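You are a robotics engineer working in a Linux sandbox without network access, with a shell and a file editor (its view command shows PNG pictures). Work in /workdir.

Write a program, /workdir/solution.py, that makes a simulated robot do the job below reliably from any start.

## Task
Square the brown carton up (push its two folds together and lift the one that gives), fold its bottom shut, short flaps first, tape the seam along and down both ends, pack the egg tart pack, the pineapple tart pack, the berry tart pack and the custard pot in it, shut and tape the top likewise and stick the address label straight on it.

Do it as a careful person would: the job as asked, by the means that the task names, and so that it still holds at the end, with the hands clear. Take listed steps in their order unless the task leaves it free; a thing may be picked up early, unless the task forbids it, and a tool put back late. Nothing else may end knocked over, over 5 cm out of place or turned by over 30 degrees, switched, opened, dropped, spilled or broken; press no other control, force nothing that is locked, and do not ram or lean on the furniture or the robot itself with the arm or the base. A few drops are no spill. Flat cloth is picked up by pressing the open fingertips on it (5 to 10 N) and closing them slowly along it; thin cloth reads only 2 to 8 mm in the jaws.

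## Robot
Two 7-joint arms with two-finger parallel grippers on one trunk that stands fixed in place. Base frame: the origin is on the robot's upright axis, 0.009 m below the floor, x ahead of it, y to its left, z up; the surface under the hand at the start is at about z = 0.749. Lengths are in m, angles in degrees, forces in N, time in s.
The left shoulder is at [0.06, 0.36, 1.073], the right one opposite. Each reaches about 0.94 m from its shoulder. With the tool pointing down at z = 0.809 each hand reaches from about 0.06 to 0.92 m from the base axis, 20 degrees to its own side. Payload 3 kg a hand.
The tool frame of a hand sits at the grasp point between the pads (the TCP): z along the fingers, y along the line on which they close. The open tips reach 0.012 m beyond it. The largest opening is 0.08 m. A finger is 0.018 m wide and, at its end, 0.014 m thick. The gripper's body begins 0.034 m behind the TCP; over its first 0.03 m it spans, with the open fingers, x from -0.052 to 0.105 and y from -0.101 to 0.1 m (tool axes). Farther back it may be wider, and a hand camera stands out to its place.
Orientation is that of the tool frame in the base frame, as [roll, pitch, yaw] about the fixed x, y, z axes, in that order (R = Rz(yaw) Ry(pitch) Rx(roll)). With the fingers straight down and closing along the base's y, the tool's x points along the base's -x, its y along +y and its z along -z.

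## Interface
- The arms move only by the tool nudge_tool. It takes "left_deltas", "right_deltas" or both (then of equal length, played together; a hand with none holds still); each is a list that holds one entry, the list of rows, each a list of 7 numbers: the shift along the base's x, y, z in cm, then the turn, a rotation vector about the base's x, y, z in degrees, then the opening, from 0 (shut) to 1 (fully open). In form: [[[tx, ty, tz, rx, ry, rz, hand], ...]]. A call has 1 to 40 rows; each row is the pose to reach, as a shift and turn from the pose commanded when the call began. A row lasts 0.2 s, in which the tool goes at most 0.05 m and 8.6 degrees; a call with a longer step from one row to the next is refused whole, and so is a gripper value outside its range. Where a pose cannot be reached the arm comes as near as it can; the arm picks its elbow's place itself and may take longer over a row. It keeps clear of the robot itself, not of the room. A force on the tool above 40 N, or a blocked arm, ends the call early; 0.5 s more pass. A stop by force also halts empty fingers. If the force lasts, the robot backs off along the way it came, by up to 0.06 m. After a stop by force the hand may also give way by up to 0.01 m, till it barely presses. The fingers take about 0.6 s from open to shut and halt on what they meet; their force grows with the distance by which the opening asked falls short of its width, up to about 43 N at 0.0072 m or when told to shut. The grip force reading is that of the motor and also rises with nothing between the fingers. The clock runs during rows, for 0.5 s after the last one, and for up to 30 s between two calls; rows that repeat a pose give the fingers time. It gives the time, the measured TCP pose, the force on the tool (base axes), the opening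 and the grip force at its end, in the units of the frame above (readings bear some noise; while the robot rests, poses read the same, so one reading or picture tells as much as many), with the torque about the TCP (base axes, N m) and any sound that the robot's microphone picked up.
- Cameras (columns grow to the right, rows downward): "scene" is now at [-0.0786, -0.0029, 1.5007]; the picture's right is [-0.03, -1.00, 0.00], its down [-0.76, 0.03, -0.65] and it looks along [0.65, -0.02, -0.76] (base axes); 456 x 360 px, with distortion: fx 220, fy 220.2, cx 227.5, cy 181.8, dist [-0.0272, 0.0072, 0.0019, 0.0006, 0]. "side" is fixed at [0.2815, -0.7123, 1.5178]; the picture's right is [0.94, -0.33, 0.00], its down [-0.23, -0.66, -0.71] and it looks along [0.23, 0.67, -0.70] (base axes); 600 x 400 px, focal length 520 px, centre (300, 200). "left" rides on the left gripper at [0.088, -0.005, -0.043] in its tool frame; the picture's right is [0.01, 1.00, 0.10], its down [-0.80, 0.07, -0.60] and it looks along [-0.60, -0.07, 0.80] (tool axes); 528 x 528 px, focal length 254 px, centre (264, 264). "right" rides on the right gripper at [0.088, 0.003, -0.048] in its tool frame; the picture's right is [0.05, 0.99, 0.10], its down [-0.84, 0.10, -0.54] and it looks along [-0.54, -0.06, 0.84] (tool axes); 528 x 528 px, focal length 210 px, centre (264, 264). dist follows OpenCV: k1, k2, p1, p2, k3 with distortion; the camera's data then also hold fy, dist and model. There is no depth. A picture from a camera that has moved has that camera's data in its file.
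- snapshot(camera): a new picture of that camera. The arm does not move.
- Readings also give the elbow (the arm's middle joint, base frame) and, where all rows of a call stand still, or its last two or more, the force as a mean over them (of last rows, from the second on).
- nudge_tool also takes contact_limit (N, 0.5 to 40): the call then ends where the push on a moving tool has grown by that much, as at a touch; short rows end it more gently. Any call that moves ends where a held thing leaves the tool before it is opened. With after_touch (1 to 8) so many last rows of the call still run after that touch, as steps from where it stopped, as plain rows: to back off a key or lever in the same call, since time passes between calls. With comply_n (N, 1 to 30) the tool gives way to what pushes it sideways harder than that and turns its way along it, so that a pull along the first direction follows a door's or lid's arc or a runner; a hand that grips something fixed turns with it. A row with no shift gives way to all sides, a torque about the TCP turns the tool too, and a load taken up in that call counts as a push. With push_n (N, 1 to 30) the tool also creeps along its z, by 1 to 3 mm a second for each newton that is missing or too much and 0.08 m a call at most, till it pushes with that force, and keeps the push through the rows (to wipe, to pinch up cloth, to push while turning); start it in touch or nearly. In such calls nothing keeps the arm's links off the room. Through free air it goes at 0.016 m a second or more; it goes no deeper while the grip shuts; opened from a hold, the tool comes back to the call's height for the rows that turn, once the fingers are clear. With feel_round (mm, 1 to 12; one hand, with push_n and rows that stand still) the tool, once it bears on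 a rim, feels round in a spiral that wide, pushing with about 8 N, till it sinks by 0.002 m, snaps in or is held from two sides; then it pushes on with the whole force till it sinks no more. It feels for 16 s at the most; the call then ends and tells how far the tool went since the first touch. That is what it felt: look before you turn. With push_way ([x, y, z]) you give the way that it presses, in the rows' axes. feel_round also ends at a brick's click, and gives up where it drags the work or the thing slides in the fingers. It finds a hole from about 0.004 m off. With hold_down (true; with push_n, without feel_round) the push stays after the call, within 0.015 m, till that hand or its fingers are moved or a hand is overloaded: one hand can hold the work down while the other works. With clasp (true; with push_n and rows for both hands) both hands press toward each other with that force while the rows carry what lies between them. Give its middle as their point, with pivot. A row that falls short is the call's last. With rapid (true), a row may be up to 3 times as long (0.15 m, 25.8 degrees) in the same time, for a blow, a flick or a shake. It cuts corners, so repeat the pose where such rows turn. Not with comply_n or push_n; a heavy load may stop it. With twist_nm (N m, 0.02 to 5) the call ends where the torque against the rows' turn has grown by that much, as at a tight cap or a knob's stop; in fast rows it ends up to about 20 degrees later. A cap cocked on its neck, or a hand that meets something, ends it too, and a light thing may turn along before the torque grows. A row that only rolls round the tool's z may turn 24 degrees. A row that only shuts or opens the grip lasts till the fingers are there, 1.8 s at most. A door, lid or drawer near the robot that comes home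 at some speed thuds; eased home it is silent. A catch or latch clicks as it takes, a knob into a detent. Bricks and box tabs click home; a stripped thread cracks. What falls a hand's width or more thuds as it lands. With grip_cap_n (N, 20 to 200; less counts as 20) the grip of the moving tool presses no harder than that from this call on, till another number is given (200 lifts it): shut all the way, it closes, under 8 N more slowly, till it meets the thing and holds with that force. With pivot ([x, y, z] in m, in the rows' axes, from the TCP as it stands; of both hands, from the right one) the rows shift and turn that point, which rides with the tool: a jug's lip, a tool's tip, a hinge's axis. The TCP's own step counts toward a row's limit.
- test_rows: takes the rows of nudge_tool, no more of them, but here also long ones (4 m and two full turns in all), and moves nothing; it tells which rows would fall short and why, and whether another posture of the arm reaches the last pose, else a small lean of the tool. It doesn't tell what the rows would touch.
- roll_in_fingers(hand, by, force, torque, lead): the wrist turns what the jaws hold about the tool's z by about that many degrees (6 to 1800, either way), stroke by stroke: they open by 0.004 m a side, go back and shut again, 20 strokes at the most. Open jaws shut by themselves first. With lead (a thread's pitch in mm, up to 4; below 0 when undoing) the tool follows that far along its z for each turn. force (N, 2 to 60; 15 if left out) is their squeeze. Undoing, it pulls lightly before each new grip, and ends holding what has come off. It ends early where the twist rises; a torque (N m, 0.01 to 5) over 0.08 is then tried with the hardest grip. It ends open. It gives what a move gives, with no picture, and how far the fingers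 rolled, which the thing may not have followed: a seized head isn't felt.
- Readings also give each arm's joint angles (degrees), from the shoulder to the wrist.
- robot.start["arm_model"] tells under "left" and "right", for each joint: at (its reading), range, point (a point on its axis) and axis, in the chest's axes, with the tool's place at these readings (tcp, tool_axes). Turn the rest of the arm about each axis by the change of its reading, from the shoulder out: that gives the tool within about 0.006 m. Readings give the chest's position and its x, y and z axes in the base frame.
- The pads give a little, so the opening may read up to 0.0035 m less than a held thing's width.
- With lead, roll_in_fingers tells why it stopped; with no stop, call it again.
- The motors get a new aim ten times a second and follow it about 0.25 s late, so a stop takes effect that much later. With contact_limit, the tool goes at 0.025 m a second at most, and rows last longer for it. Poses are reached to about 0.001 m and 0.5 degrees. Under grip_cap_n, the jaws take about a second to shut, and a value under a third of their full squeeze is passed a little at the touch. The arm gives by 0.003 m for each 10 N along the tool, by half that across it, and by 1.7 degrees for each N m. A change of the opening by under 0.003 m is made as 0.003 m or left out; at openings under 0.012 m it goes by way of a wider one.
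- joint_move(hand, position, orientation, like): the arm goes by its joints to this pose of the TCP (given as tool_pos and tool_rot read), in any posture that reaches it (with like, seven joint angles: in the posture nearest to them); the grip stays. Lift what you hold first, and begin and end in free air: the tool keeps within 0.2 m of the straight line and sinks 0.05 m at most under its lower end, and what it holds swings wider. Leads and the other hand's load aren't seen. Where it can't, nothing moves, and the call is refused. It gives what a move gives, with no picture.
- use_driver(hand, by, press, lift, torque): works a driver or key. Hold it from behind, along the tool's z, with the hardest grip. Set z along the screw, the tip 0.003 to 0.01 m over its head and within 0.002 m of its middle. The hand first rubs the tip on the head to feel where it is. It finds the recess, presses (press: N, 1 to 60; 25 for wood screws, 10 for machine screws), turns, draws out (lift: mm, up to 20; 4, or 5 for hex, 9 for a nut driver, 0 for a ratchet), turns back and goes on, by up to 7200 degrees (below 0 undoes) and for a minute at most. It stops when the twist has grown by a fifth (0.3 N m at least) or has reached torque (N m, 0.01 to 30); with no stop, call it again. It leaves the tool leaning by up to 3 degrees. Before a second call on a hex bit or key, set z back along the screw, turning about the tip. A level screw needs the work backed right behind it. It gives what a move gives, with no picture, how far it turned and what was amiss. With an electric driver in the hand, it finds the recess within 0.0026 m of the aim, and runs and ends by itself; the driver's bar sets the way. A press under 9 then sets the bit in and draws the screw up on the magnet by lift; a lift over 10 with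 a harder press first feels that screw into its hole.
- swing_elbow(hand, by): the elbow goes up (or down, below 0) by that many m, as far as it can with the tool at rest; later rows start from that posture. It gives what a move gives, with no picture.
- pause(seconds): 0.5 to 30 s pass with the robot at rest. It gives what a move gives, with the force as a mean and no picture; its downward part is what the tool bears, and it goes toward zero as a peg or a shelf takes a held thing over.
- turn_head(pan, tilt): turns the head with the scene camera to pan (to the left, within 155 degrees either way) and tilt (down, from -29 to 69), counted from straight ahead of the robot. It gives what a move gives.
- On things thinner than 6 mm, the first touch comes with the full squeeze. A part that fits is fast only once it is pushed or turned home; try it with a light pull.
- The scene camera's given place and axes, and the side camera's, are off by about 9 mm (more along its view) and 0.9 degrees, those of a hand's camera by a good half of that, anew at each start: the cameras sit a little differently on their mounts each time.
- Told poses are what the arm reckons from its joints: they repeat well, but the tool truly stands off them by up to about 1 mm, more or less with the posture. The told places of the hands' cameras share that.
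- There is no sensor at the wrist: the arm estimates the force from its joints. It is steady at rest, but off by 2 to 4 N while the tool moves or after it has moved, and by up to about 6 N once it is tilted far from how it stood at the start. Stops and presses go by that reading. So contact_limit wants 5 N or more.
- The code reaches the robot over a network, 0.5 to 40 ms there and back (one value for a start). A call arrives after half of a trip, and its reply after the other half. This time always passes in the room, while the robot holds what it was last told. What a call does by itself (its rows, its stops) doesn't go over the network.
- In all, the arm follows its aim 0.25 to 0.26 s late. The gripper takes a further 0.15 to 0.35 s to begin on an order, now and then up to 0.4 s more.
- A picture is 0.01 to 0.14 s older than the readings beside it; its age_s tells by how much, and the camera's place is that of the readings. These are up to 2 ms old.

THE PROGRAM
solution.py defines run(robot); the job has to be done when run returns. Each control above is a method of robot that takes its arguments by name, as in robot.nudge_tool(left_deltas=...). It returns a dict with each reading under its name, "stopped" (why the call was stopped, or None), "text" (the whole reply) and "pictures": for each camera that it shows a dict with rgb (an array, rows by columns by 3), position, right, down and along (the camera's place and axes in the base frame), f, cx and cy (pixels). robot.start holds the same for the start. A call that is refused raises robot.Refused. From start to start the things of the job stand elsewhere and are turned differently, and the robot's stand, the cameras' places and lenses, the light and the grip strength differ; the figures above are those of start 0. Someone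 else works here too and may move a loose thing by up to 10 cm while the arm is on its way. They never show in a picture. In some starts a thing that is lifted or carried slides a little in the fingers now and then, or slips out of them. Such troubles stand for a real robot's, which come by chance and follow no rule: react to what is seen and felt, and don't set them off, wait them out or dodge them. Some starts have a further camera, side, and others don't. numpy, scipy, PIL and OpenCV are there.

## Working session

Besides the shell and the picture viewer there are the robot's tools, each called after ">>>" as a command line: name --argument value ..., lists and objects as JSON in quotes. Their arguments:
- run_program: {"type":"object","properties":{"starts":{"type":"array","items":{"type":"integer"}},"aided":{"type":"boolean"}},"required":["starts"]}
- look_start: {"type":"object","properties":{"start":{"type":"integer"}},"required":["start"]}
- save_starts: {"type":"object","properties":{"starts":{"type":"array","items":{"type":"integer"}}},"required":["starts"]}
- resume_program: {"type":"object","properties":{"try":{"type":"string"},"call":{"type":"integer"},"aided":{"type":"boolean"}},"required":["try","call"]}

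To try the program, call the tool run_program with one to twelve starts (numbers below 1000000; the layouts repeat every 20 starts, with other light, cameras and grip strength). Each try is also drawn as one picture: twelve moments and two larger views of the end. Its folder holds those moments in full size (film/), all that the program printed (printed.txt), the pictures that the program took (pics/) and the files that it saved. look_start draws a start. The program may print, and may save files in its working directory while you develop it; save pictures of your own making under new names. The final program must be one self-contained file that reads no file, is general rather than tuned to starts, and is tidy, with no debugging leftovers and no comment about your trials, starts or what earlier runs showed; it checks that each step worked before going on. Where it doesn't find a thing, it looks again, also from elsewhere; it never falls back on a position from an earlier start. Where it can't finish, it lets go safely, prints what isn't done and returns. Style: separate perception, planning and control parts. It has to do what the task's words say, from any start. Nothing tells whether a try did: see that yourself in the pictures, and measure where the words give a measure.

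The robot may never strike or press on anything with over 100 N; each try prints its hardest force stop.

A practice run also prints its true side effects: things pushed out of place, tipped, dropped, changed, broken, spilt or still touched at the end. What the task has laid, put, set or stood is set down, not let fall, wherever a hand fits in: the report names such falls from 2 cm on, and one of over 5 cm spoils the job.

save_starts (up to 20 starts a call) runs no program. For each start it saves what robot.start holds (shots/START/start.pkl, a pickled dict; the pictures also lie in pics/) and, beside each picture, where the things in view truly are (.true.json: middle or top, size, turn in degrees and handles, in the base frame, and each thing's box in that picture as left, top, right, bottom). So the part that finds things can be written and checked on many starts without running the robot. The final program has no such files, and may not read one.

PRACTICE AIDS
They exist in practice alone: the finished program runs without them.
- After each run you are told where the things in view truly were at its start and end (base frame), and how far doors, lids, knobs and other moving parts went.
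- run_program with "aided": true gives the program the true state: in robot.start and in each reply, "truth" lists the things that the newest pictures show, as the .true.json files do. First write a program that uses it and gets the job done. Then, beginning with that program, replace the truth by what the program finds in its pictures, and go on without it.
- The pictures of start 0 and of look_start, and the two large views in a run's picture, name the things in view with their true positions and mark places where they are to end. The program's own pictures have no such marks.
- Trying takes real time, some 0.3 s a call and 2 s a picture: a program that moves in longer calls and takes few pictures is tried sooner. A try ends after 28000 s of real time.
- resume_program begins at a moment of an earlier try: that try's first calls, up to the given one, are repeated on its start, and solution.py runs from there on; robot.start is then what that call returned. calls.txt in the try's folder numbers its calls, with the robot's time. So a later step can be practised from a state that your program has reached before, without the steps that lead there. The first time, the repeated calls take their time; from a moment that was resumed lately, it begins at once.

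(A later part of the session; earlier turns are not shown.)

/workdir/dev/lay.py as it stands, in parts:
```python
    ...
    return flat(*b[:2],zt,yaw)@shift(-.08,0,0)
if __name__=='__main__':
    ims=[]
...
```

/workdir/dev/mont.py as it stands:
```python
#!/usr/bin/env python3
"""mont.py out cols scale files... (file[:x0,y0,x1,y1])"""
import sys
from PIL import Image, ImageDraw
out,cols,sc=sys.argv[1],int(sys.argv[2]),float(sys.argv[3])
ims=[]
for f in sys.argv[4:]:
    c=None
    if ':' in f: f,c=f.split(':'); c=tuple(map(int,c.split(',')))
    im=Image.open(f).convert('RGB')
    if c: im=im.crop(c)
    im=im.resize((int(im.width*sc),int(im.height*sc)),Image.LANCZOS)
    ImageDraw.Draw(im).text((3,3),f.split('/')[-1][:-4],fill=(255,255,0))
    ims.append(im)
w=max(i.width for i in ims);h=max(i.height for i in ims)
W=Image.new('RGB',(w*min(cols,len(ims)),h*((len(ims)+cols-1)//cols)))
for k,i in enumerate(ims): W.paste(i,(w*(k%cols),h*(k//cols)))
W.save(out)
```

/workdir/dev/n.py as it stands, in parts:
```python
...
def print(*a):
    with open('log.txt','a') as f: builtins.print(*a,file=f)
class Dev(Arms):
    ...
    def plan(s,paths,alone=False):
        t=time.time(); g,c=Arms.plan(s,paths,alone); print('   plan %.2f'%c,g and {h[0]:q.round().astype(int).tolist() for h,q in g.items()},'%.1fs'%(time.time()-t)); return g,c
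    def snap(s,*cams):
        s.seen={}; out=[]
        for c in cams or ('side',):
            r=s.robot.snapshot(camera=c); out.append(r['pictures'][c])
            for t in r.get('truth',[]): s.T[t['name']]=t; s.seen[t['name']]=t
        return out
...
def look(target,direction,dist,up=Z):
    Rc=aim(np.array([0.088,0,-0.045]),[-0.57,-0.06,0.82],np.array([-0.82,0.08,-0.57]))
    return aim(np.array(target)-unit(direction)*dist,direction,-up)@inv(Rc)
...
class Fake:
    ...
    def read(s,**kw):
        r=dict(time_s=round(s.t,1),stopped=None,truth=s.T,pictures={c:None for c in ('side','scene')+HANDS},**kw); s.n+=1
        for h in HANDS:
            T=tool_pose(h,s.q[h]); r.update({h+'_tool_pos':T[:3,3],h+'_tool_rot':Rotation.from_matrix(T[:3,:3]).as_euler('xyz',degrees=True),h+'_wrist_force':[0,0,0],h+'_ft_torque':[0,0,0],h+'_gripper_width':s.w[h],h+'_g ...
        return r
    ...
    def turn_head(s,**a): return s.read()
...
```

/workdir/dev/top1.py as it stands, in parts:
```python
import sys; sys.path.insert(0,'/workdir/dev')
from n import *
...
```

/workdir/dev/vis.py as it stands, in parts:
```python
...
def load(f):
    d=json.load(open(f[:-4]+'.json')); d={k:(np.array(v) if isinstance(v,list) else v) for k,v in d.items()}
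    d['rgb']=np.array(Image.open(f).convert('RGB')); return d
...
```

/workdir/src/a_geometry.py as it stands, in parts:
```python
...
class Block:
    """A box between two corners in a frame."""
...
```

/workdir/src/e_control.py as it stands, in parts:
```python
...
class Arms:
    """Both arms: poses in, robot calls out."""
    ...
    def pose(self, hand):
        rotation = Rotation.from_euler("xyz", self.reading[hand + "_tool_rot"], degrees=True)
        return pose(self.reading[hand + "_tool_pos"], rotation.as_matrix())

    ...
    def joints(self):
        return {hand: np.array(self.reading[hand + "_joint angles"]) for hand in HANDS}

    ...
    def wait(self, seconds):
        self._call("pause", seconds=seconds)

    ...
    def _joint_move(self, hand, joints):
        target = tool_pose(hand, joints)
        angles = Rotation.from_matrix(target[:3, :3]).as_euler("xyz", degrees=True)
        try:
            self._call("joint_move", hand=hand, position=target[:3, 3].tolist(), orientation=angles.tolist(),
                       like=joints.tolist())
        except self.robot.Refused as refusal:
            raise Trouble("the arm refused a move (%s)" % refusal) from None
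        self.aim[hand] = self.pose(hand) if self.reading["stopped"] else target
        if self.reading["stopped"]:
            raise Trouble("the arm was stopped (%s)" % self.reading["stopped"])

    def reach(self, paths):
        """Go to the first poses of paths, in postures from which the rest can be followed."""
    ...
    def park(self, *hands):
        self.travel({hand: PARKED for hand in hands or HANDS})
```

View /workdir/v/m.png

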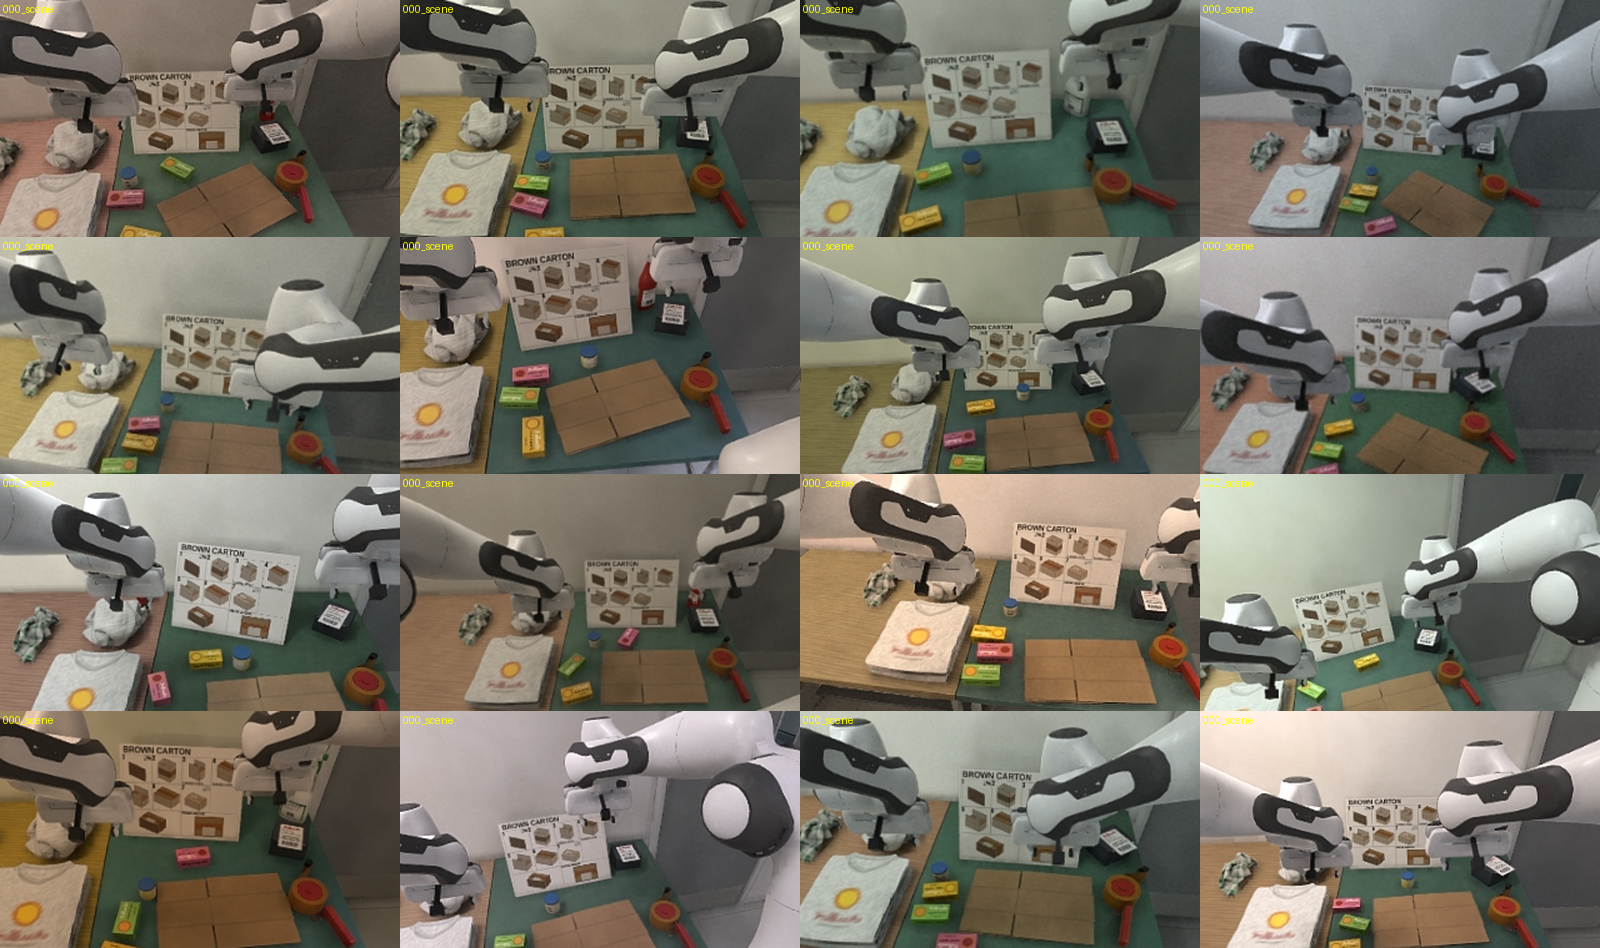

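```bash
cd /workdir; cat > /tmp/t.py <<'E'
import sys; sys.path.insert(0,'/workdir/dev')
from n import *
import builtins; print=builtins.print
for k in range(0,20):
    s=pickle.load(open('shots/%d/start.pkl'%k,'rb')); P=s['pictures']
    if k==0: print({c:[x for x in p if x!='rgb'] for c,p in P.items() if c in('scene','left')})
    o=[]
    for c in ('scene','left','right'):
        p=P[c]; o.append('%s f%d %s%s'%(p['rgb'].shape[:2],p['f'],p.get('model','')[:6],'%.2f'%p['dist'][0] if 'dist' in p else ''))
        if c!='scene':
            T=pose(s[c+'_tool_pos'],Rotation.from_euler('xyz',s[c+'_tool_rot'],degrees=True).as_matrix()); o.append(str((1000*at(inv(T),p['position'])).round().astype(int).tolist()+(np.array(p['along'])@T[:3,:3]).round(2).tolist()[:2]).replace(' ',''))
    print(k,*o,'%.2f %.2f'%(s['left_tool_pos'][2],s['right_tool_pos'][2]))
E
python3 /tmp/t.py | sed 's/(528, 528)//g'
```

```text
{'scene': ['position', 'right', 'down', 'along', 'f', 'cx', 'cy', 'fy', 'dist', 'model', 'age_s'], 'left': ['position', 'right', 'down', 'along', 'f', 'cx', 'cy', 'age_s']}
0 (360, 456) f220 radial-0.03  f253  [87,-4,-43,-0.6,-0.07]  f209  [87,5,-48,-0.54,-0.06] 1.07 1.02
1 (360, 456) f235 radial-0.05  f261  [88,-4,-45,-0.61,-0.0]  f247  [88,5,-48,-0.54,0.05] 1.08 1.03
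2 (360, 456) f257 radial-0.07  f212  [88,-4,-44,-0.53,0.04]  f261  [84,-1,-42,-0.58,0.04] 1.07 1.07
3 (360, 456) f187 radial-0.01  f211  [85,0,-45,-0.6,0.05]  f257  [86,7,-47,-0.51,0.04] 1.08 1.03
4 (360, 456) f215 radial-0.02  f243  [83,-6,-42,-0.55,0.02]  f207  [88,3,-45,-0.55,0.03] 1.02 1.03
5 (360, 456) f217 radial-0.03  f210  [84,0,-45,-0.58,0.01]  f216  [82,-5,-43,-0.56,-0.05] 1.05 1.05
6 (360, 456) f239 radial-0.06  f240  [88,-2,-43,-0.57,0.0]  f248  [85,3,-44,-0.6,-0.04] 1.08 1.10
7 (360, 456) f196 radial-0.03  f258  [83,2,-42,-0.63,0.04]  f233  [89,2,-44,-0.52,-0.03] 1.03 1.10
8 (360, 456) f212 radial-0.03  f226  [85,4,-43,-0.61,-0.02]  f224  [93,1,-47,-0.61,0.04] 1.01 1.02
9 (360, 456) f248 radial-0.07  f207  [90,6,-48,-0.54,-0.01]  f235  [88,5,-43,-0.63,0.06] 1.01 1.10
10 (360, 456) f259 radial-0.08  f257  [85,4,-45,-0.62,-0.01]  f245  [86,-2,-43,-0.49,-0.03] 1.04 1.10
11 (360, 456) f213 radial-0.05  f248  [85,-5,-44,-0.63,0.02]  f239  [89,2,-46,-0.6,0.05] 0.98 1.02
12 (360, 456) f194 radial-0.05  f220  [90,-3,-45,-0.6,0.05]  f245  [83,7,-45,-0.54,0.02] 0.98 1.06
13 (360, 456) f241 radial-0.06  f229  [90,4,-45,-0.5,0.05]  f242  [85,-5,-43,-0.59,-0.05] 1.04 1.04
14 (360, 456) f177 radial-0.01  f238  [88,0,-47,-0.61,0.05]  f261  [83,4,-42,-0.54,0.03] 1.00 1.04
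15 (360, 456) f193 radial-0.08  f226  [88,7,-46,-0.59,0.05]  f230  [88,-2,-42,-0.61,0.06] 0.98 1.03
16 (360, 456) f250 radial-0.01  f245  [88,6,-44,-0.59,0.03]  f234  [82,2,-43,-0.6,0.02] 1.02 1.01
17 (360, 456) f207 radial-0.08  f206  [90,-3,-47,-0.63,-0.04]  f259  [90,3,-43,-0.58,0.07] 1.00 1.10
18 (360, 456) f237 radial-0.05  f251  [84,4,-47,-0.54,0.01]  f230  [90,-3,-46,-0.58,-0.01] 1.00 0.99
19 (360, 456) f229 radial-0.03  f208  [88,0,-43,-0.59,-0.06]  f228  [85,4,-48,-0.53,-0.0] 0.99 1.08
```

```bash
cd /workdir && cat > solution.py <<'E'
import sys; sys.path.insert(0,'/workdir/dev')
from n import *
def run(robot):
    b=Dev(robot); b.data=[]
    try: go(b)
    except Trouble as e: print('!!',e)
    pickle.dump((b.data,b.T),open('survey.pkl','wb'))
VIEWS=[((.40,.12,1.10),(.62,.05),Z),((.60,.22,1.12),(.62,.2),-X),((.55,.40,1.10),(.60,.1),Z),((.55,-.1,1.10),(.60,.2),Z),((.5,.05,1.15),(.55,.05),Y)]
def go(b):
    b.blocks=b.obstacles=lambda:[Block(pose(),(.2,-1,0),(1.3,1,.84)),Block(pose(),(.78,-1,0),(1.3,1,1.02))]
    def snap(c): b.data.append((c,b.snap(c)[0],b.joints()))
    b.park(); b.robot.turn_head(pan=-3,tilt=50); b.wait(.5); snap('scene')
    for h,m in (('left',1),('right',-1)):
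        for c,t,up in VIEWS:
            c=np.array(c)*(1,m,1); t=np.array([*t,.74])*(1,m,1)
            V=min((look(t,t-c,norm(t-c),s*up) for s in ((1,-1) if up[1] else (-1,) if up[2] else (1,))),key=lambda V:Arms.plan(b,{h:[V]})[1])
            b.reach({h:[V]}); b.wait(.5); snap(h); print('!',V[:3,3],V[:3,2])
        b.park(h)
E
dev/dry
```

```text
   plan 0.05 {l: [25, -5, 9, 127, -4, 62, 16]} 0.0s
! [0.4828 0.0952 1.052 ] [-0.0029  0.1002 -0.995 ]
   plan 0.07 {l: [8, 35, 7, 71, 1, 105, 10]} 0.0s
! [0.6513 0.2171 1.0356] [-0.5212  0.0499 -0.852 ]
   plan 0.09 {l: [9, -9, -4, 132, 4, 51, -80]} 0.0s
! [0.5666 0.3096 1.0638] [ 0.1093 -0.0805 -0.9907]
   plan 0.20 {l: [92, 40, -73, 92, 34, 83, 94]} 0.0s
! [ 0.5636 -0.0091  1.0638] [-0.0773  0.1116 -0.9907]
   plan 0.09 {l: [65, -12, -41, 136, 35, 43, 85]} 0.0s
! [0.509  0.0968 1.0634] [ 0.0053 -0.565  -0.8251]
   plan 0.05 {r: [18, -7, 13, 129, 8, 58, 10]} 0.0s
! [ 0.4819 -0.0924  1.052 ] [-0.0603  0.0801 -0.995 ]
   plan 0.07 {r: [12, 33, -4, 75, 15, 102, 10]} 0.0s
! [ 0.6513 -0.2141  1.0358] [-0.5212  0.139  -0.842 ]
   plan 0.09 {r: [-15, -5, 18, 124, 9, 65, -80]} 0.0s
! [ 0.5636 -0.3091  1.0638] [-0.0773  0.1116 -0.9907]
   plan 0.29 {r: [-78, -38, 102, 102, 33, 68, 98]} 0.0s
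! [0.5666 0.0096 1.0638] [ 0.1093 -0.0805 -0.9907]
   plan 0.11 {r: [-28, -19, 51, 139, 65, 45, 71]} 0.0s
! [ 0.512  -0.0968  1.0638] [ 0.1931  0.565  -0.8022]
```

>>> run_program --starts '[0,3,6,12,16,19]' --aided true

```text
start 0: the program ran to its end; ended at 55 s after 41 calls; force stops 0; side effects: none; picture: runs/059_start0/film.png
truly, at the start (base frame, m): brown carton middle [0.434, -0.007, 0.75], turned -62.0 degrees; egg tart pack middle [0.351, 0.189, 0.766], turned -105.0 degrees; brown carton inside top [0.394, -0.027, 0.832], turned -62.0 degrees; pineapple tart pack middle [0.645, 0.089, 0.766], turned -126.0 degrees; berry tart pack middle [0.508, 0.256, 0.766], turned -88.0 degrees; custard pot middle [0.601, 0.258, 0.777], turned -129.0 degrees; address label middle [0.776, -0.291, 0.824], turned -74.0 degrees; brown carton right top flap middle [0.604, -0.143, 0.753], turned to -0.0 degrees (shut 90.0, open 0.0); brown carton back top flap middle [0.589, -0.106, 0.76], turned to 0.0 degrees (shut 90.0, open 0.0); brown carton back wall middle [0.508, -0.148, 0.76], turned to 178.0 degrees (shut 90.0, open 0.0); red tape gun middle [0.548, -0.327, 0.778], turned -4.0 degrees; label feeder middle [0.801, -0.284, 0.786], turned -74.0 degrees; brown carton back bottom flap middle [0.427, -0.191, 0.76], turned to 0.0 degrees (shut 90.0, open 0.0); carton leaflet middle [0.85, 0.057, 0.881], turned -89.0 degrees; brown carton left top flap middle [0.493, 0.069, 0.757], turned to 0.0 degrees (shut 90.0, open 0.0); folded white t-shirt middle [0.449, 0.48, 0.798], turned -86.0 degrees
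truly, at the end (base frame, m): egg tart pack middle [0.351, 0.189, 0.766], turned -105.0 degrees; brown carton inside top [0.394, -0.027, 0.832], turned -62.0 degrees; pineapple tart pack middle [0.645, 0.089, 0.766], turned -126.0 degrees; berry tart pack middle [0.508, 0.256, 0.766], turned -88.0 degrees; custard pot middle [0.601, 0.258, 0.777], turned -129.0 degrees; address label middle [0.776, -0.291, 0.824], turned -74.0 degrees; folded white t-shirt middle [0.449, 0.48, 0.798], turned -86.0 degrees; folded white t-shirt middle [0.459, 0.489, 0.777], turned -85.0 degrees; folded white t-shirt middle [0.456, 0.479, 0.758], turned -87.0 degrees
truly, parts that move: brown carton right top flap turns from 90 (shut) to 0 (open) degrees: -0 at the start, -0 to -0 on the way, -0 at the end; brown carton back top flap turns from 90 (shut) to 0 (open) degrees: 0 at the start, 0 to 0 on the way, 0 at the end; brown carton back wall turns from 90 (shut) to 0 (open) degrees: 178 at the start, 178 to 178 on the way, 178 at the end; brown carton back bottom flap turns from 90 (shut) to 0 (open) degrees: 0 at the start, 0 to 0 on the way, 0 at the end; brown carton left top flap turns from 90 (shut) to 0 (open) degrees: 0 at the start, 0 to 0 on the way, 0 at the end; brown carton front top flap turns from 90 (shut) to 0 (open) degrees: 0 at the start, 0 to 0 on the way, 0 at the end; brown carton left wall turns from 90 (shut) to 0 (open) degrees: 2 at the start, 2 to 2 on the way, 2 at the end; brown carton left bottom flap turns from 90 (shut) to 0 (open) degrees: 0 at the start, 0 to 0 on the way, 0 at the end

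start 3: the program ran to its end; ended at 52 s after 41 calls; force stops 0; side effects: none; picture: runs/059_start3/film.png
truly, at the start (base frame, m): brown carton middle [0.554, -0.062, 0.74], turned -131.0 degrees; egg tart pack middle [0.592, 0.18, 0.754], turned -102.0 degrees; brown carton inside top [0.521, -0.033, 0.822], turned -131.0 degrees; pineapple tart pack middle [0.514, 0.212, 0.754], turned -107.0 degrees; berry tart pack middle [0.407, 0.103, 0.754], turned -74.0 degrees; custard pot middle [0.684, 0.147, 0.765], turned 175.0 degrees; address label middle [0.806, -0.39, 0.814], turned -107.0 degrees; brown carton back wall middle [0.449, -0.182, 0.75], turned to 178.0 degrees (shut 90.0, open 0.0); brown carton back top flap middle [0.518, -0.243, 0.75], turned to 0.0 degrees (shut 90.0, open 0.0); brown carton right wall middle [0.422, -0.213, 0.743], turned to 2.0 degrees (shut 90.0, open 0.0); brown carton right top flap middle [0.488, -0.27, 0.743], turned to -0.0 degrees (shut 90.0, open 0.0); brown carton back bottom flap middle [0.38, -0.122, 0.75], turned to 0.0 degrees (shut 90.0, open 0.0); brown carton front top flap middle [0.623, -0.122, 0.74], turned to 0.0 degrees (shut 90.0, open 0.0); brown carton right bottom flap middle [0.357, -0.155, 0.743], turned to -0.0 degrees (shut 90.0, open 0.0); brown carton left wall middle [0.581, -0.032, 0.747], turned to 2.0 degrees (shut 90.0, open 0.0); brown carton left top flap middle [0.646, -0.089, 0.747], turned to 0.0 degrees (shut 90.0, open 0.0)
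truly, at the end (base frame, m): egg tart pack middle [0.592, 0.18, 0.754], turned -102.0 degrees; brown carton inside top [0.521, -0.033, 0.822], turned -131.0 degrees; pineapple tart pack middle [0.514, 0.212, 0.754], turned -107.0 degrees; berry tart pack middle [0.407, 0.103, 0.754], turned -74.0 degrees; custard pot middle [0.684, 0.147, 0.765], turned 175.0 degrees; address label middle [0.806, -0.39, 0.814], turned -107.0 degrees
truly, parts that move: brown carton back wall turns from 90 (shut) to 0 (open) degrees: 178 at the start, 178 to 178 on the way, 178 at the end; brown carton back top flap turns from 90 (shut) to 0 (open) degrees: 0 at the start, 0 to 0 on the way, 0 at the end; brown carton right wall turns from 90 (shut) to 0 (open) degrees: 2 at the start, 2 to 2 on the way, 2 at the end; brown carton right top flap turns from 90 (shut) to 0 (open) degrees: -0 at the start, -0 to -0 on the way, -0 at the end; brown carton back bottom flap turns from 90 (shut) to 0 (open) degrees: 0 at the start, 0 to 0 on the way, 0 at the end; brown carton front top flap turns from 90 (shut) to 0 (open) degrees: 0 at the start, 0 to 0 on the way, 0 at the end; brown carton right bottom flap turns from 90 (shut) to 0 (open) degrees: -0 at the start, -0 to -0 on the way, -0 at the end; brown carton left wall turns from 90 (shut) to 0 (open) degrees: 2 at the start, 2 to 2 on the way, 2 at the end

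start 6: the program ran to its end; ended at 56 s after 41 calls; force stops 0; side effects: none; picture: runs/059_start6/film.png
truly, at the start (base frame, m): brown carton middle [0.459, -0.077, 0.751], turned -81.0 degrees; egg tart pack middle [0.381, 0.102, 0.767], turned 178.0 degrees; brown carton inside top [0.415, -0.084, 0.833], turned -81.0 degrees; pineapple tart pack middle [0.533, 0.136, 0.767], turned 78.0 degrees; berry tart pack middle [0.622, 0.098, 0.767], turned -91.0 degrees; custard pot middle [0.664, -0.103, 0.779], turned -11.0 degrees; address label middle [0.79, -0.439, 0.824], turned -112.0 degrees; red tape gun middle [0.445, -0.439, 0.778], turned -3.0 degrees; folded white t-shirt middle [0.526, 0.395, 0.798], turned -95.0 degrees; brown carton back wall middle [0.485, -0.235, 0.76], turned to 178.0 degrees (shut 90.0, open 0.0); brown carton right top flap middle [0.578, -0.26, 0.754], turned to -0.0 degrees (shut 90.0, open 0.0); brown carton back top flap middle [0.575, -0.22, 0.76], turned to 0.0 degrees (shut 90.0, open 0.0); folded white t-shirt middle [0.538, 0.402, 0.778], turned -94.0 degrees; brown carton right bottom flap middle [0.405, -0.288, 0.754], turned to -0.0 degrees (shut 90.0, open 0.0); brown carton back bottom flap middle [0.395, -0.249, 0.76], turned to 0.0 degrees (shut 90.0, open 0.0); folded white t-shirt middle [0.533, 0.393, 0.758], turned -96.0 degrees
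truly, at the end (base frame, m): egg tart pack middle [0.381, 0.102, 0.767], turned 178.0 degrees; brown carton inside top [0.415, -0.084, 0.833], turned -81.0 degrees; pineapple tart pack middle [0.533, 0.136, 0.767], turned 78.0 degrees; berry tart pack middle [0.622, 0.098, 0.767], turned -91.0 degrees; custard pot middle [0.664, -0.103, 0.779], turned -11.0 degrees; address label middle [0.79, -0.439, 0.824], turned -112.0 degrees; folded white t-shirt middle [0.526, 0.395, 0.798], turned -95.0 degrees; red tape gun middle [0.445, -0.439, 0.778], turned -3.0 degrees; folded white t-shirt middle [0.538, 0.402, 0.778], turned -94.0 degrees
truly, parts that move: brown carton back wall turns from 90 (shut) to 0 (open) degrees: 178 at the start, 178 to 178 on the way, 178 at the end; brown carton right top flap turns from 90 (shut) to 0 (open) degrees: -0 at the start, -0 to -0 on the way, -0 at the end; brown carton back top flap turns from 90 (shut) to 0 (open) degrees: 0 at the start, 0 to 0 on the way, 0 at the end; brown carton right bottom flap turns from 90 (shut) to 0 (open) degrees: -0 at the start, -0 to -0 on the way, -0 at the end; brown carton back bottom flap turns from 90 (shut) to 0 (open) degrees: 0 at the start, 0 to 0 on the way, 0 at the end; brown carton front top flap turns from 90 (shut) to 0 (open) degrees: 0 at the start, 0 to 0 on the way, 0 at the end; brown carton left top flap turns from 90 (shut) to 0 (open) degrees: 0 at the start, 0 to 0 on the way, 0 at the end; brown carton left wall turns from 90 (shut) to 0 (open) degrees: 2 at the start, 2 to 2 on the way, 2 at the end

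start 12: the program ran to its end; ended at 54 s after 41 calls; force stops 0; side effects: none; picture: runs/059_start12/film.png
truly, at the start (base frame, m): brown carton middle [0.496, -0.103, 0.734], turned -95.0 degrees; egg tart pack middle [0.422, 0.11, 0.749], turned -77.0 degrees; brown carton inside top [0.452, -0.098, 0.816], turned -95.0 degrees; pineapple tart pack middle [0.557, 0.13, 0.749], turned 142.0 degrees; berry tart pack middle [0.695, -0.115, 0.749], turned -32.0 degrees; custard pot middle [0.691, 0.037, 0.76], turned -27.0 degrees; address label middle [0.738, -0.476, 0.808], turned -95.0 degrees; folded white t-shirt middle [0.568, 0.363, 0.781], turned -95.0 degrees; folded white t-shirt middle [0.58, 0.37, 0.761], turned -94.0 degrees; folded white t-shirt middle [0.575, 0.361, 0.741], turned -97.0 degrees; red tape gun middle [0.474, -0.481, 0.761], turned 0.0 degrees; brown carton right top flap middle [0.565, -0.31, 0.737], turned to -0.0 degrees (shut 90.0, open 0.0); brown carton back top flap middle [0.573, -0.27, 0.744], turned to 0.0 degrees (shut 90.0, open 0.0); brown carton right wall middle [0.478, -0.302, 0.737], turned to 2.0 degrees (shut 90.0, open 0.0); brown carton back wall middle [0.482, -0.262, 0.744], turned to 178.0 degrees (shut 90.0, open 0.0); brown carton left top flap middle [0.587, -0.071, 0.741], turned to 0.0 degrees (shut 90.0, open 0.0)
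truly, at the end (base frame, m): egg tart pack middle [0.422, 0.11, 0.749], turned -77.0 degrees; brown carton inside top [0.452, -0.098, 0.816], turned -95.0 degrees; pineapple tart pack middle [0.557, 0.13, 0.749], turned 142.0 degrees; berry tart pack middle [0.695, -0.115, 0.749], turned -32.0 degrees; custard pot middle [0.691, 0.037, 0.76], turned -27.0 degrees; address label middle [0.738, -0.476, 0.808], turned -95.0 degrees
truly, parts that move: brown carton right top flap turns from 90 (shut) to 0 (open) degrees: -0 at the start, -0 to -0 on the way, -0 at the end; brown carton back top flap turns from 90 (shut) to 0 (open) degrees: 0 at the start, 0 to 0 on the way, 0 at the end; brown carton right wall turns from 90 (shut) to 0 (open) degrees: 2 at the start, 2 to 2 on the way, 2 at the end; brown carton back wall turns from 90 (shut) to 0 (open) degrees: 178 at the start, 178 to 178 on the way, 178 at the end; brown carton left top flap turns from 90 (shut) to 0 (open) degrees: 0 at the start, 0 to 0 on the way, 0 at the end; brown carton right bottom flap turns from 90 (shut) to 0 (open) degrees: -0 at the start, -0 to -0 on the way, -0 at the end; brown carton back bottom flap turns from 90 (shut) to 0 (open) degrees: 0 at the start, 0 to 0 on the way, 0 at the end; brown carton front top flap turns from 90 (shut) to 0 (open) degrees: 0 at the start, 0 to 0 on the way, 0 at the end

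start 16: the program ran to its end; ended at 54 s after 41 calls; force stops 0; side effects: none; picture: runs/059_start16/film.png
truly, at the start (base frame, m): brown carton middle [0.473, -0.025, 0.738], turned -85.0 degrees; egg tart pack middle [0.32, 0.179, 0.755], turned 76.0 degrees; brown carton inside top [0.428, -0.029, 0.82], turned -85.0 degrees; pineapple tart pack middle [0.437, 0.175, 0.755], turned -5.0 degrees; berry tart pack middle [0.695, -0.012, 0.755], turned 99.0 degrees; custard pot middle [0.549, 0.128, 0.763], turned 94.0 degrees; address label middle [0.735, -0.339, 0.812], turned -105.0 degrees; brown carton back top flap middle [0.578, -0.176, 0.748], turned to 0.0 degrees (shut 90.0, open 0.0); label feeder middle [0.76, -0.346, 0.774], turned -105.0 degrees; brown carton back wall middle [0.487, -0.184, 0.748], turned to 178.0 degrees (shut 90.0, open 0.0); brown carton right wall middle [0.491, -0.224, 0.741], turned to 2.0 degrees (shut 90.0, open 0.0); red tape gun middle [0.487, -0.379, 0.766], turned 17.0 degrees; folded white t-shirt middle [0.473, 0.45, 0.786], turned -88.0 degrees; brown carton left top flap middle [0.556, 0.023, 0.745], turned to 0.0 degrees (shut 90.0, open 0.0); brown carton front top flap middle [0.564, -0.017, 0.738], turned to 0.0 degrees (shut 90.0, open 0.0); brown carton left wall middle [0.469, 0.015, 0.745], turned to 2.0 degrees (shut 90.0, open 0.0)
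truly, at the end (base frame, m): egg tart pack middle [0.32, 0.179, 0.755], turned 76.0 degrees; brown carton inside top [0.428, -0.029, 0.82], turned -85.0 degrees; pineapple tart pack middle [0.437, 0.175, 0.755], turned -5.0 degrees; berry tart pack middle [0.695, -0.012, 0.755], turned 99.0 degrees; custard pot middle [0.549, 0.128, 0.763], turned 94.0 degrees; address label middle [0.735, -0.339, 0.812], turned -105.0 degrees; folded white t-shirt middle [0.473, 0.45, 0.786], turned -88.0 degrees; folded white t-shirt middle [0.483, 0.458, 0.765], turned -87.0 degrees; red tape gun middle [0.487, -0.379, 0.766], turned 17.0 degrees
truly, parts that move: brown carton back top flap turns from 90 (shut) to 0 (open) degrees: 0 at the start, 0 to 0 on the way, 0 at the end; brown carton back wall turns from 90 (shut) to 0 (open) degrees: 178 at the start, 178 to 178 on the way, 178 at the end; brown carton right wall turns from 90 (shut) to 0 (open) degrees: 2 at the start, 2 to 2 on the way, 2 at the end; brown carton left top flap turns from 90 (shut) to 0 (open) degrees: 0 at the start, 0 to 0 on the way, 0 at the end; brown carton front top flap turns from 90 (shut) to 0 (open) degrees: 0 at the start, 0 to 0 on the way, 0 at the end; brown carton left wall turns from 90 (shut) to 0 (open) degrees: 2 at the start, 2 to 2 on the way, 2 at the end; brown carton right bottom flap turns from 90 (shut) to 0 (open) degrees: -0 at the start, -0 to -0 on the way, -0 at the end; brown carton back bottom flap turns from 90 (shut) to 0 (open) degrees: 0 at the start, 0 to 0 on the way, 0 at the end

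start 19: the program ran to its end; ended at 56 s after 41 calls; force stops 0; side effects: none; picture: runs/059_start19/film.png
truly, at the start (base frame, m): brown carton middle [0.658, -0.056, 0.742], turned -90.0 degrees; egg tart pack middle [0.532, 0.154, 0.756], turned -87.0 degrees; brown carton inside top [0.613, -0.056, 0.823], turned -90.0 degrees; pineapple tart pack middle [0.639, 0.127, 0.756], turned -111.0 degrees; berry tart pack middle [0.743, 0.162, 0.756], turned -91.0 degrees; custard pot middle [0.867, -0.081, 0.767], turned 55.0 degrees; address label middle [0.874, -0.458, 0.815], turned -60.0 degrees; folded white t-shirt middle [0.685, 0.389, 0.789], turned -93.0 degrees; folded white t-shirt middle [0.697, 0.397, 0.769], turned -92.0 degrees; folded white t-shirt middle [0.692, 0.388, 0.749], turned -95.0 degrees; brown carton left wall middle [0.658, -0.016, 0.748], turned to 2.0 degrees (shut 90.0, open 0.0); brown carton left bottom flap middle [0.57, -0.017, 0.748], turned to 0.0 degrees (shut 90.0, open 0.0); brown carton back bottom flap middle [0.568, -0.217, 0.751], turned to 0.0 degrees (shut 90.0, open 0.0); brown carton left top flap middle [0.745, -0.015, 0.748], turned to 0.0 degrees (shut 90.0, open 0.0); brown carton right bottom flap middle [0.572, -0.257, 0.745], turned to -0.0 degrees (shut 90.0, open 0.0); brown carton back wall middle [0.659, -0.216, 0.751], turned to 178.0 degrees (shut 90.0, open 0.0)
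truly, at the end (base frame, m): egg tart pack middle [0.532, 0.154, 0.756], turned -87.0 degrees; brown carton inside top [0.613, -0.056, 0.823], turned -90.0 degrees; pineapple tart pack middle [0.639, 0.127, 0.756], turned -111.0 degrees; berry tart pack middle [0.743, 0.162, 0.756], turned -91.0 degrees; custard pot middle [0.867, -0.081, 0.767], turned 55.0 degrees; address label middle [0.874, -0.458, 0.815], turned -60.0 degrees
truly, parts that move: brown carton left wall turns from 90 (shut) to 0 (open) degrees: 2 at the start, 2 to 2 on the way, 2 at the end; brown carton left bottom flap turns from 90 (shut) to 0 (open) degrees: 0 at the start, 0 to 0 on the way, 0 at the end; brown carton back bottom flap turns from 90 (shut) to 0 (open) degrees: 0 at the start, 0 to 0 on the way, 0 at the end; brown carton left top flap turns from 90 (shut) to 0 (open) degrees: 0 at the start, 0 to 0 on the way, 0 at the end; brown carton right bottom flap turns from 90 (shut) to 0 (open) degrees: -0 at the start, -0 to -0 on the way, -0 at the end; brown carton back wall turns from 90 (shut) to 0 (open) degrees: 178 at the start, 178 to 178 on the way, 178 at the end; brown carton right wall turns from 90 (shut) to 0 (open) degrees: 2 at the start, 2 to 2 on the way, 2 at the end; brown carton front bottom flap turns from 90 (shut) to 0 (open) degrees: 0 at the start, 0 to 0 on the way, 0 at the end
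```

```bash
cd /workdir; cp solution.py dev/survey1.py; P=runs/059_start16/pics; python3 dev/mont.py v/m.png 4 0.7 $(ls $P/*.png | grep -v 000_ | tail -11)
```

```text
(no output)
```

View /workdir/v/m.png

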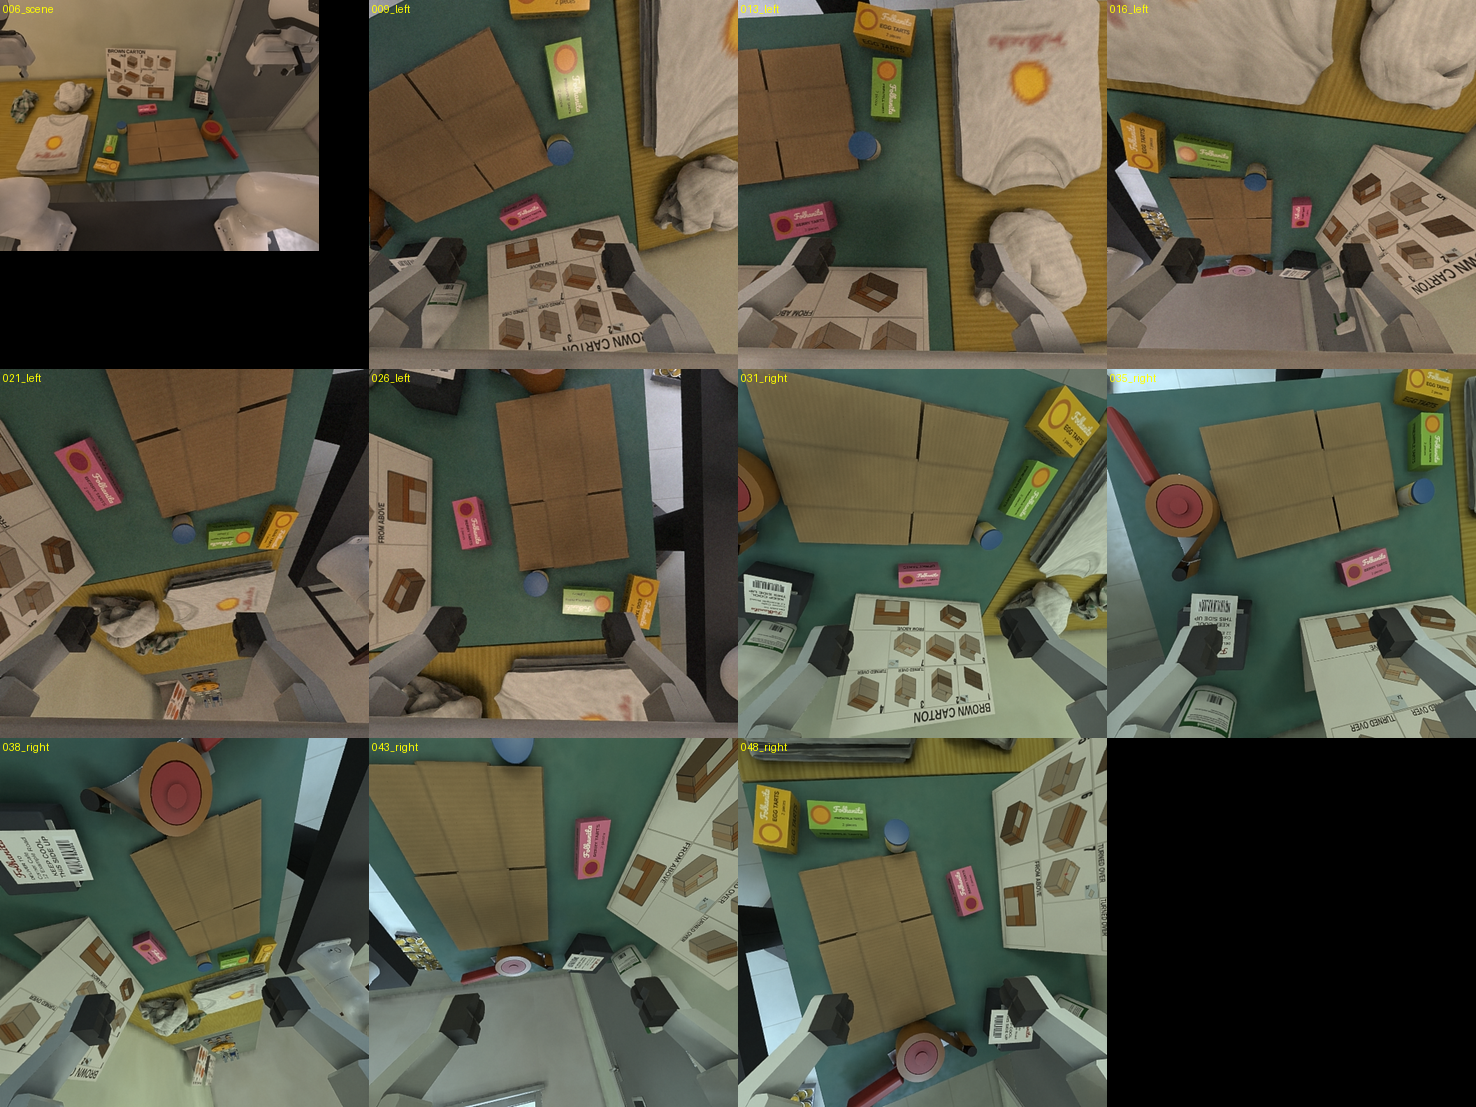

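```bash
cd /workdir && cat > dev/cal.py <<'E'
import sys; sys.path.insert(0,'/workdir/dev')
from n import *
import builtins; print=builtins.print
class V:
    def __init__(s,c,p):
        s.c=c; K=np.array([[p['f'],0,p['cx']-.5],[0,p.get('fy',p['f']),p['cy']-.5],[0,0,1]]); s.K=K
        s.rgb=cv2.undistort(p['rgb'],K,np.array(p['dist'])) if 'dist' in p else p['rgb']
        s.told=pose(p['position'],Rotation.from_matrix(np.column_stack([p['right'],p['down'],p['along']])).as_matrix())
        g=cv2.cvtColor(s.rgb,cv2.COLOR_RGB2GRAY); k,s.d=cv2.SIFT_create(900,contrastThreshold=.015,enable_precise_upscale=True).detectAndCompute(g,None)
        s.d=np.sqrt(s.d/s.d.sum(1,keepdims=True)); r=np.array([[*q.pt,1] for q in k])@inv(K).T; s.r=r/norm(r,axis=1)[:,None]
N=['left','right','scene']
def cal(views):
    M=[]
    for i,j in itertools.combinations(range(len(views)),2):
        for a,b in cv2.BFMatcher().knnMatch(views[i].d,views[j].d,k=2):
            if a.distance<.78*b.distance: M.append((i,j,*views[i].r[a.queryIdx],*views[j].r[a.trainIdx]))
    M=np.array(M)
    def geo(x,M):
        F=np.array([v.told@pose(p[:3]*.005,Rotation.from_rotvec(p[3:]*.5,degrees=True).as_matrix()) for v in views for p in [x.reshape(3,6)[N.index(v.c)]]])
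        A,B=F[M[:,0].astype(int)],F[M[:,1].astype(int)]; a=np.einsum('nij,nj->ni',A[:,:3,:3],M[:,2:5]); b=np.einsum('nij,nj->ni',B[:,:3,:3],M[:,5:8])
        n=np.cross(a,b); s=norm(n,axis=1); o=B[:,:3,3]-A[:,:3,3]; ra=(np.cross(o,b)*n).sum(1)/s**2; rb=(np.cross(o,a)*n).sum(1)/s**2
        return (o*n).sum(1)/s/np.hypot(ra,rb)*230,ra,rb,s,A[:,:3,3]+a*ra[:,None]
    x=np.zeros(18)
    for gate in (15,4,1.5):
        e,ra,rb,s,_=geo(x,M); m=M[(abs(e)<gate)&(np.minimum(ra,rb)>.12)&(s>.05)]
        r=least_squares(lambda x:np.r_[geo(x,m)[0],x*.3],x,loss='cauchy',f_scale=gate/4); x=r.x
    sd=np.sqrt(np.diag(inv(r.jac.T@r.jac)))*.4
    return x.reshape(3,6),sd.reshape(3,6),m,geo(x,m)
if __name__=='__main__':
  U=np.array([5,5,5,.5,.5,.5]); np.set_printoptions(precision=2)
  for k in (0,3,6,12,16,19):
    D,T=pickle.load(open('runs/059_start%d/survey.pkl'%k,'rb')); t=time.time(); views=[V(c,p) for c,p,_ in D]
    x,sd,m,g=cal(views); print(k,len(m),'scene',(m[:,0]==0).sum(),'med %.2f'%np.median(abs(g[0])),'%.1fs'%(time.time()-t))
    for i,sub in enumerate((views[1:6],views[6:],None)):
        print('  ',N[i],x[i]*U,'sd',(sd[i]*U)[[0,2,3]],'alone-diff',(cal(sub)[0][i]-x[i])*U if sub else '')
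E
python3 dev/cal.py
```

```text
0 1414 scene 141 med 0.19 1.0s
   left [-1.02 -1.87 -1.   -0.15 -0.29  0.97] sd [0.31 0.35 0.03] alone-diff [-0.03 -0.37  1.23 -0.04 -0.   -0.07]
   right [ 0.27 -3.67  6.87  0.33  0.02 -0.08] sd [0.28 0.34 0.03] alone-diff [-0.62  0.32  0.04  0.02  0.06 -0.12]
   scene [ 8.34  1.38  3.15  0.23 -0.24 -0.2 ] sd [5.69 3.83 0.23] alone-diff 
3 1391 scene 161 med 0.19 1.0s
   left [-0.13 -2.88  3.25 -0.43 -0.17  0.13] sd [0.24 0.33 0.03] alone-diff [ 0.39  0.27 -0.05  0.01 -0.06  0.08]
   right [-1.08 -7.7   0.98  0.3   0.09  0.15] sd [0.34 0.34 0.03] alone-diff [-0.01  0.34 -0.    0.04 -0.   -0.07]
   scene [ -1.37   2.54 -12.89  -0.14   0.11   0.85] sd [2.87 2.66 0.2 ] alone-diff 
6 1552 scene 245 med 0.23 1.0s
   left [-2.06 -0.55  4.13  0.05 -0.12 -0.27] sd [0.29 0.31 0.04] alone-diff [ 0.05 -0.21 -0.05 -0.06 -0.01 -0.08]
   right [ 0.48 -1.09  1.69  0.1  -0.27  0.14] sd [0.34 0.31 0.04] alone-diff [-0.71  0.65  0.6   0.14  0.07 -0.1 ]
   scene [ -1.41   5.06 -13.57   0.33   0.05  -0.06] sd [3.57 2.03 0.23] alone-diff 
12 1731 scene 190 med 0.20 1.0s
   left [-7.66 -0.99 -7.27  0.48 -0.14 -0.13] sd [0.26 0.31 0.03] alone-diff [ 0.61 -0.11 -1.47 -0.06 -0.05  0.17]
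   right [-3.68 -0.6   1.64 -0.42 -0.15 -0.55] sd [0.31 0.3  0.03] alone-diff [ 0.92  0.24 -0.73  0.03 -0.07 -0.02]
   scene [  3.15   3.94 -12.1    0.66  -1.1    0.07] sd [3.37 2.02 0.19] alone-diff 
16 1496 scene 173 med 0.18 1.0s
   left [ 0.66  0.9   0.28  0.36 -0.38  0.2 ] sd [0.34 0.32 0.04] alone-diff [ 0.11 -0.34 -0.1   0.02  0.03 -0.12]
   right [-3.66 -3.92 10.31 -0.55 -0.08 -0.83] sd [0.25 0.29 0.03] alone-diff [ 0.29 -0.82 -1.67 -0.11 -0.02  0.15]
   scene [ 1.67 -3.61 13.01  0.    0.2  -1.47] sd [3.59 2.2  0.19] alone-diff 
19 1234 scene 191 med 0.21 0.9s
   left [-4.87  3.01  7.85 -0.56 -0.16  0.42] sd [0.23 0.41 0.03] alone-diff [-0.01 -0.1  -0.15  0.01 -0.   -0.03]
   right [-1.89  1.17 -7.07 -0.2   0.48  0.24] sd [0.28 0.4  0.03] alone-diff [ 0.17  0.05 -0.87  0.   -0.02  0.06]
   scene [-7.84 -6.66 -3.49 -0.23  0.1   0.48] sd [4.62 2.5  0.16] alone-diff 
```

```bash
cd /workdir; cat dev/lay.py | head -30; python3 dev/lay.py >/dev/null; ls -t v | head -3
```

```text
import sys; sys.path.insert(0,'/workdir/dev')
from n import *
def draw(B,extra=(),tag='',sc=330):
    im=np.full((int(.95*sc),int(1.1*sc),3),255,np.uint8); px=lambda p:np.stack([(.5-p[...,1])*sc,(1.05-p[...,0])*sc],-1).astype(np.int32)
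    for g in np.arange(-.6,1.1,.1):
        cv2.polylines(im,[px(np.array([[g,-1],[g,1]])),px(np.array([[0,g],[1.2,g]]))],False,(150,)*3 if abs(g%.5)<.01 or abs(g%.5)>.49 else (230,)*3)
    for n,b in B.items():
        if n!='table': cv2.fillConvexPoly(im,cv2.convexHull(px(b.corners())),(0,0,220) if 'gun' in n else (0,180,0) if 'pack' in n or 'pot' in n else (90,140,190) if n=='flat' else (120,)*3)
    for b,c in extra: cv2.polylines(im,[cv2.convexHull(px(b.corners()))],True,c,1)
    cv2.putText(im,tag,(3,14),0,.5,(0,0,0)); return im
def sheet(ims,f,n=5):
    ims=ims+[ims[0]*0]*(-len(ims)%n); cv2.imwrite(f,np.vstack([np.hstack(ims[i:i+n]) for i in range(0,len(ims),n)]))
def flatframe(T):
    zt=T['egg tart pack']['foot_top_z'][0]
    if 'brown carton' in T: c=T['brown carton']; return flat(*c['centre'][:2],zt,c['yaw'])@shift(.08,0,0)
    a,b=(np.array(T['brown carton back %s'%n]['centre']) for n in ('bottom flap','wall')); yaw=math.degrees(math.atan2(*(b-a)[1::-1]))-90
    return flat(*b[:2],zt,yaw)@shift(-.08,0,0)
if __name__=='__main__':
    ims=[]
    for k in range(20):
        T=truth(k); B=tblocks(T); B['flat']=Block(flatframe(T),(-.2,-.131,0),(.2,.131,.01))
        ims.append(draw(B,[(Block(flat(.5,-.08,0,60),(-.124,-.084,0),(.124,.084,.1)),(255,0,0))],str(k),290))
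    sheet(ims,'/workdir/v/a.png')
a.png
m.png
b.png
```

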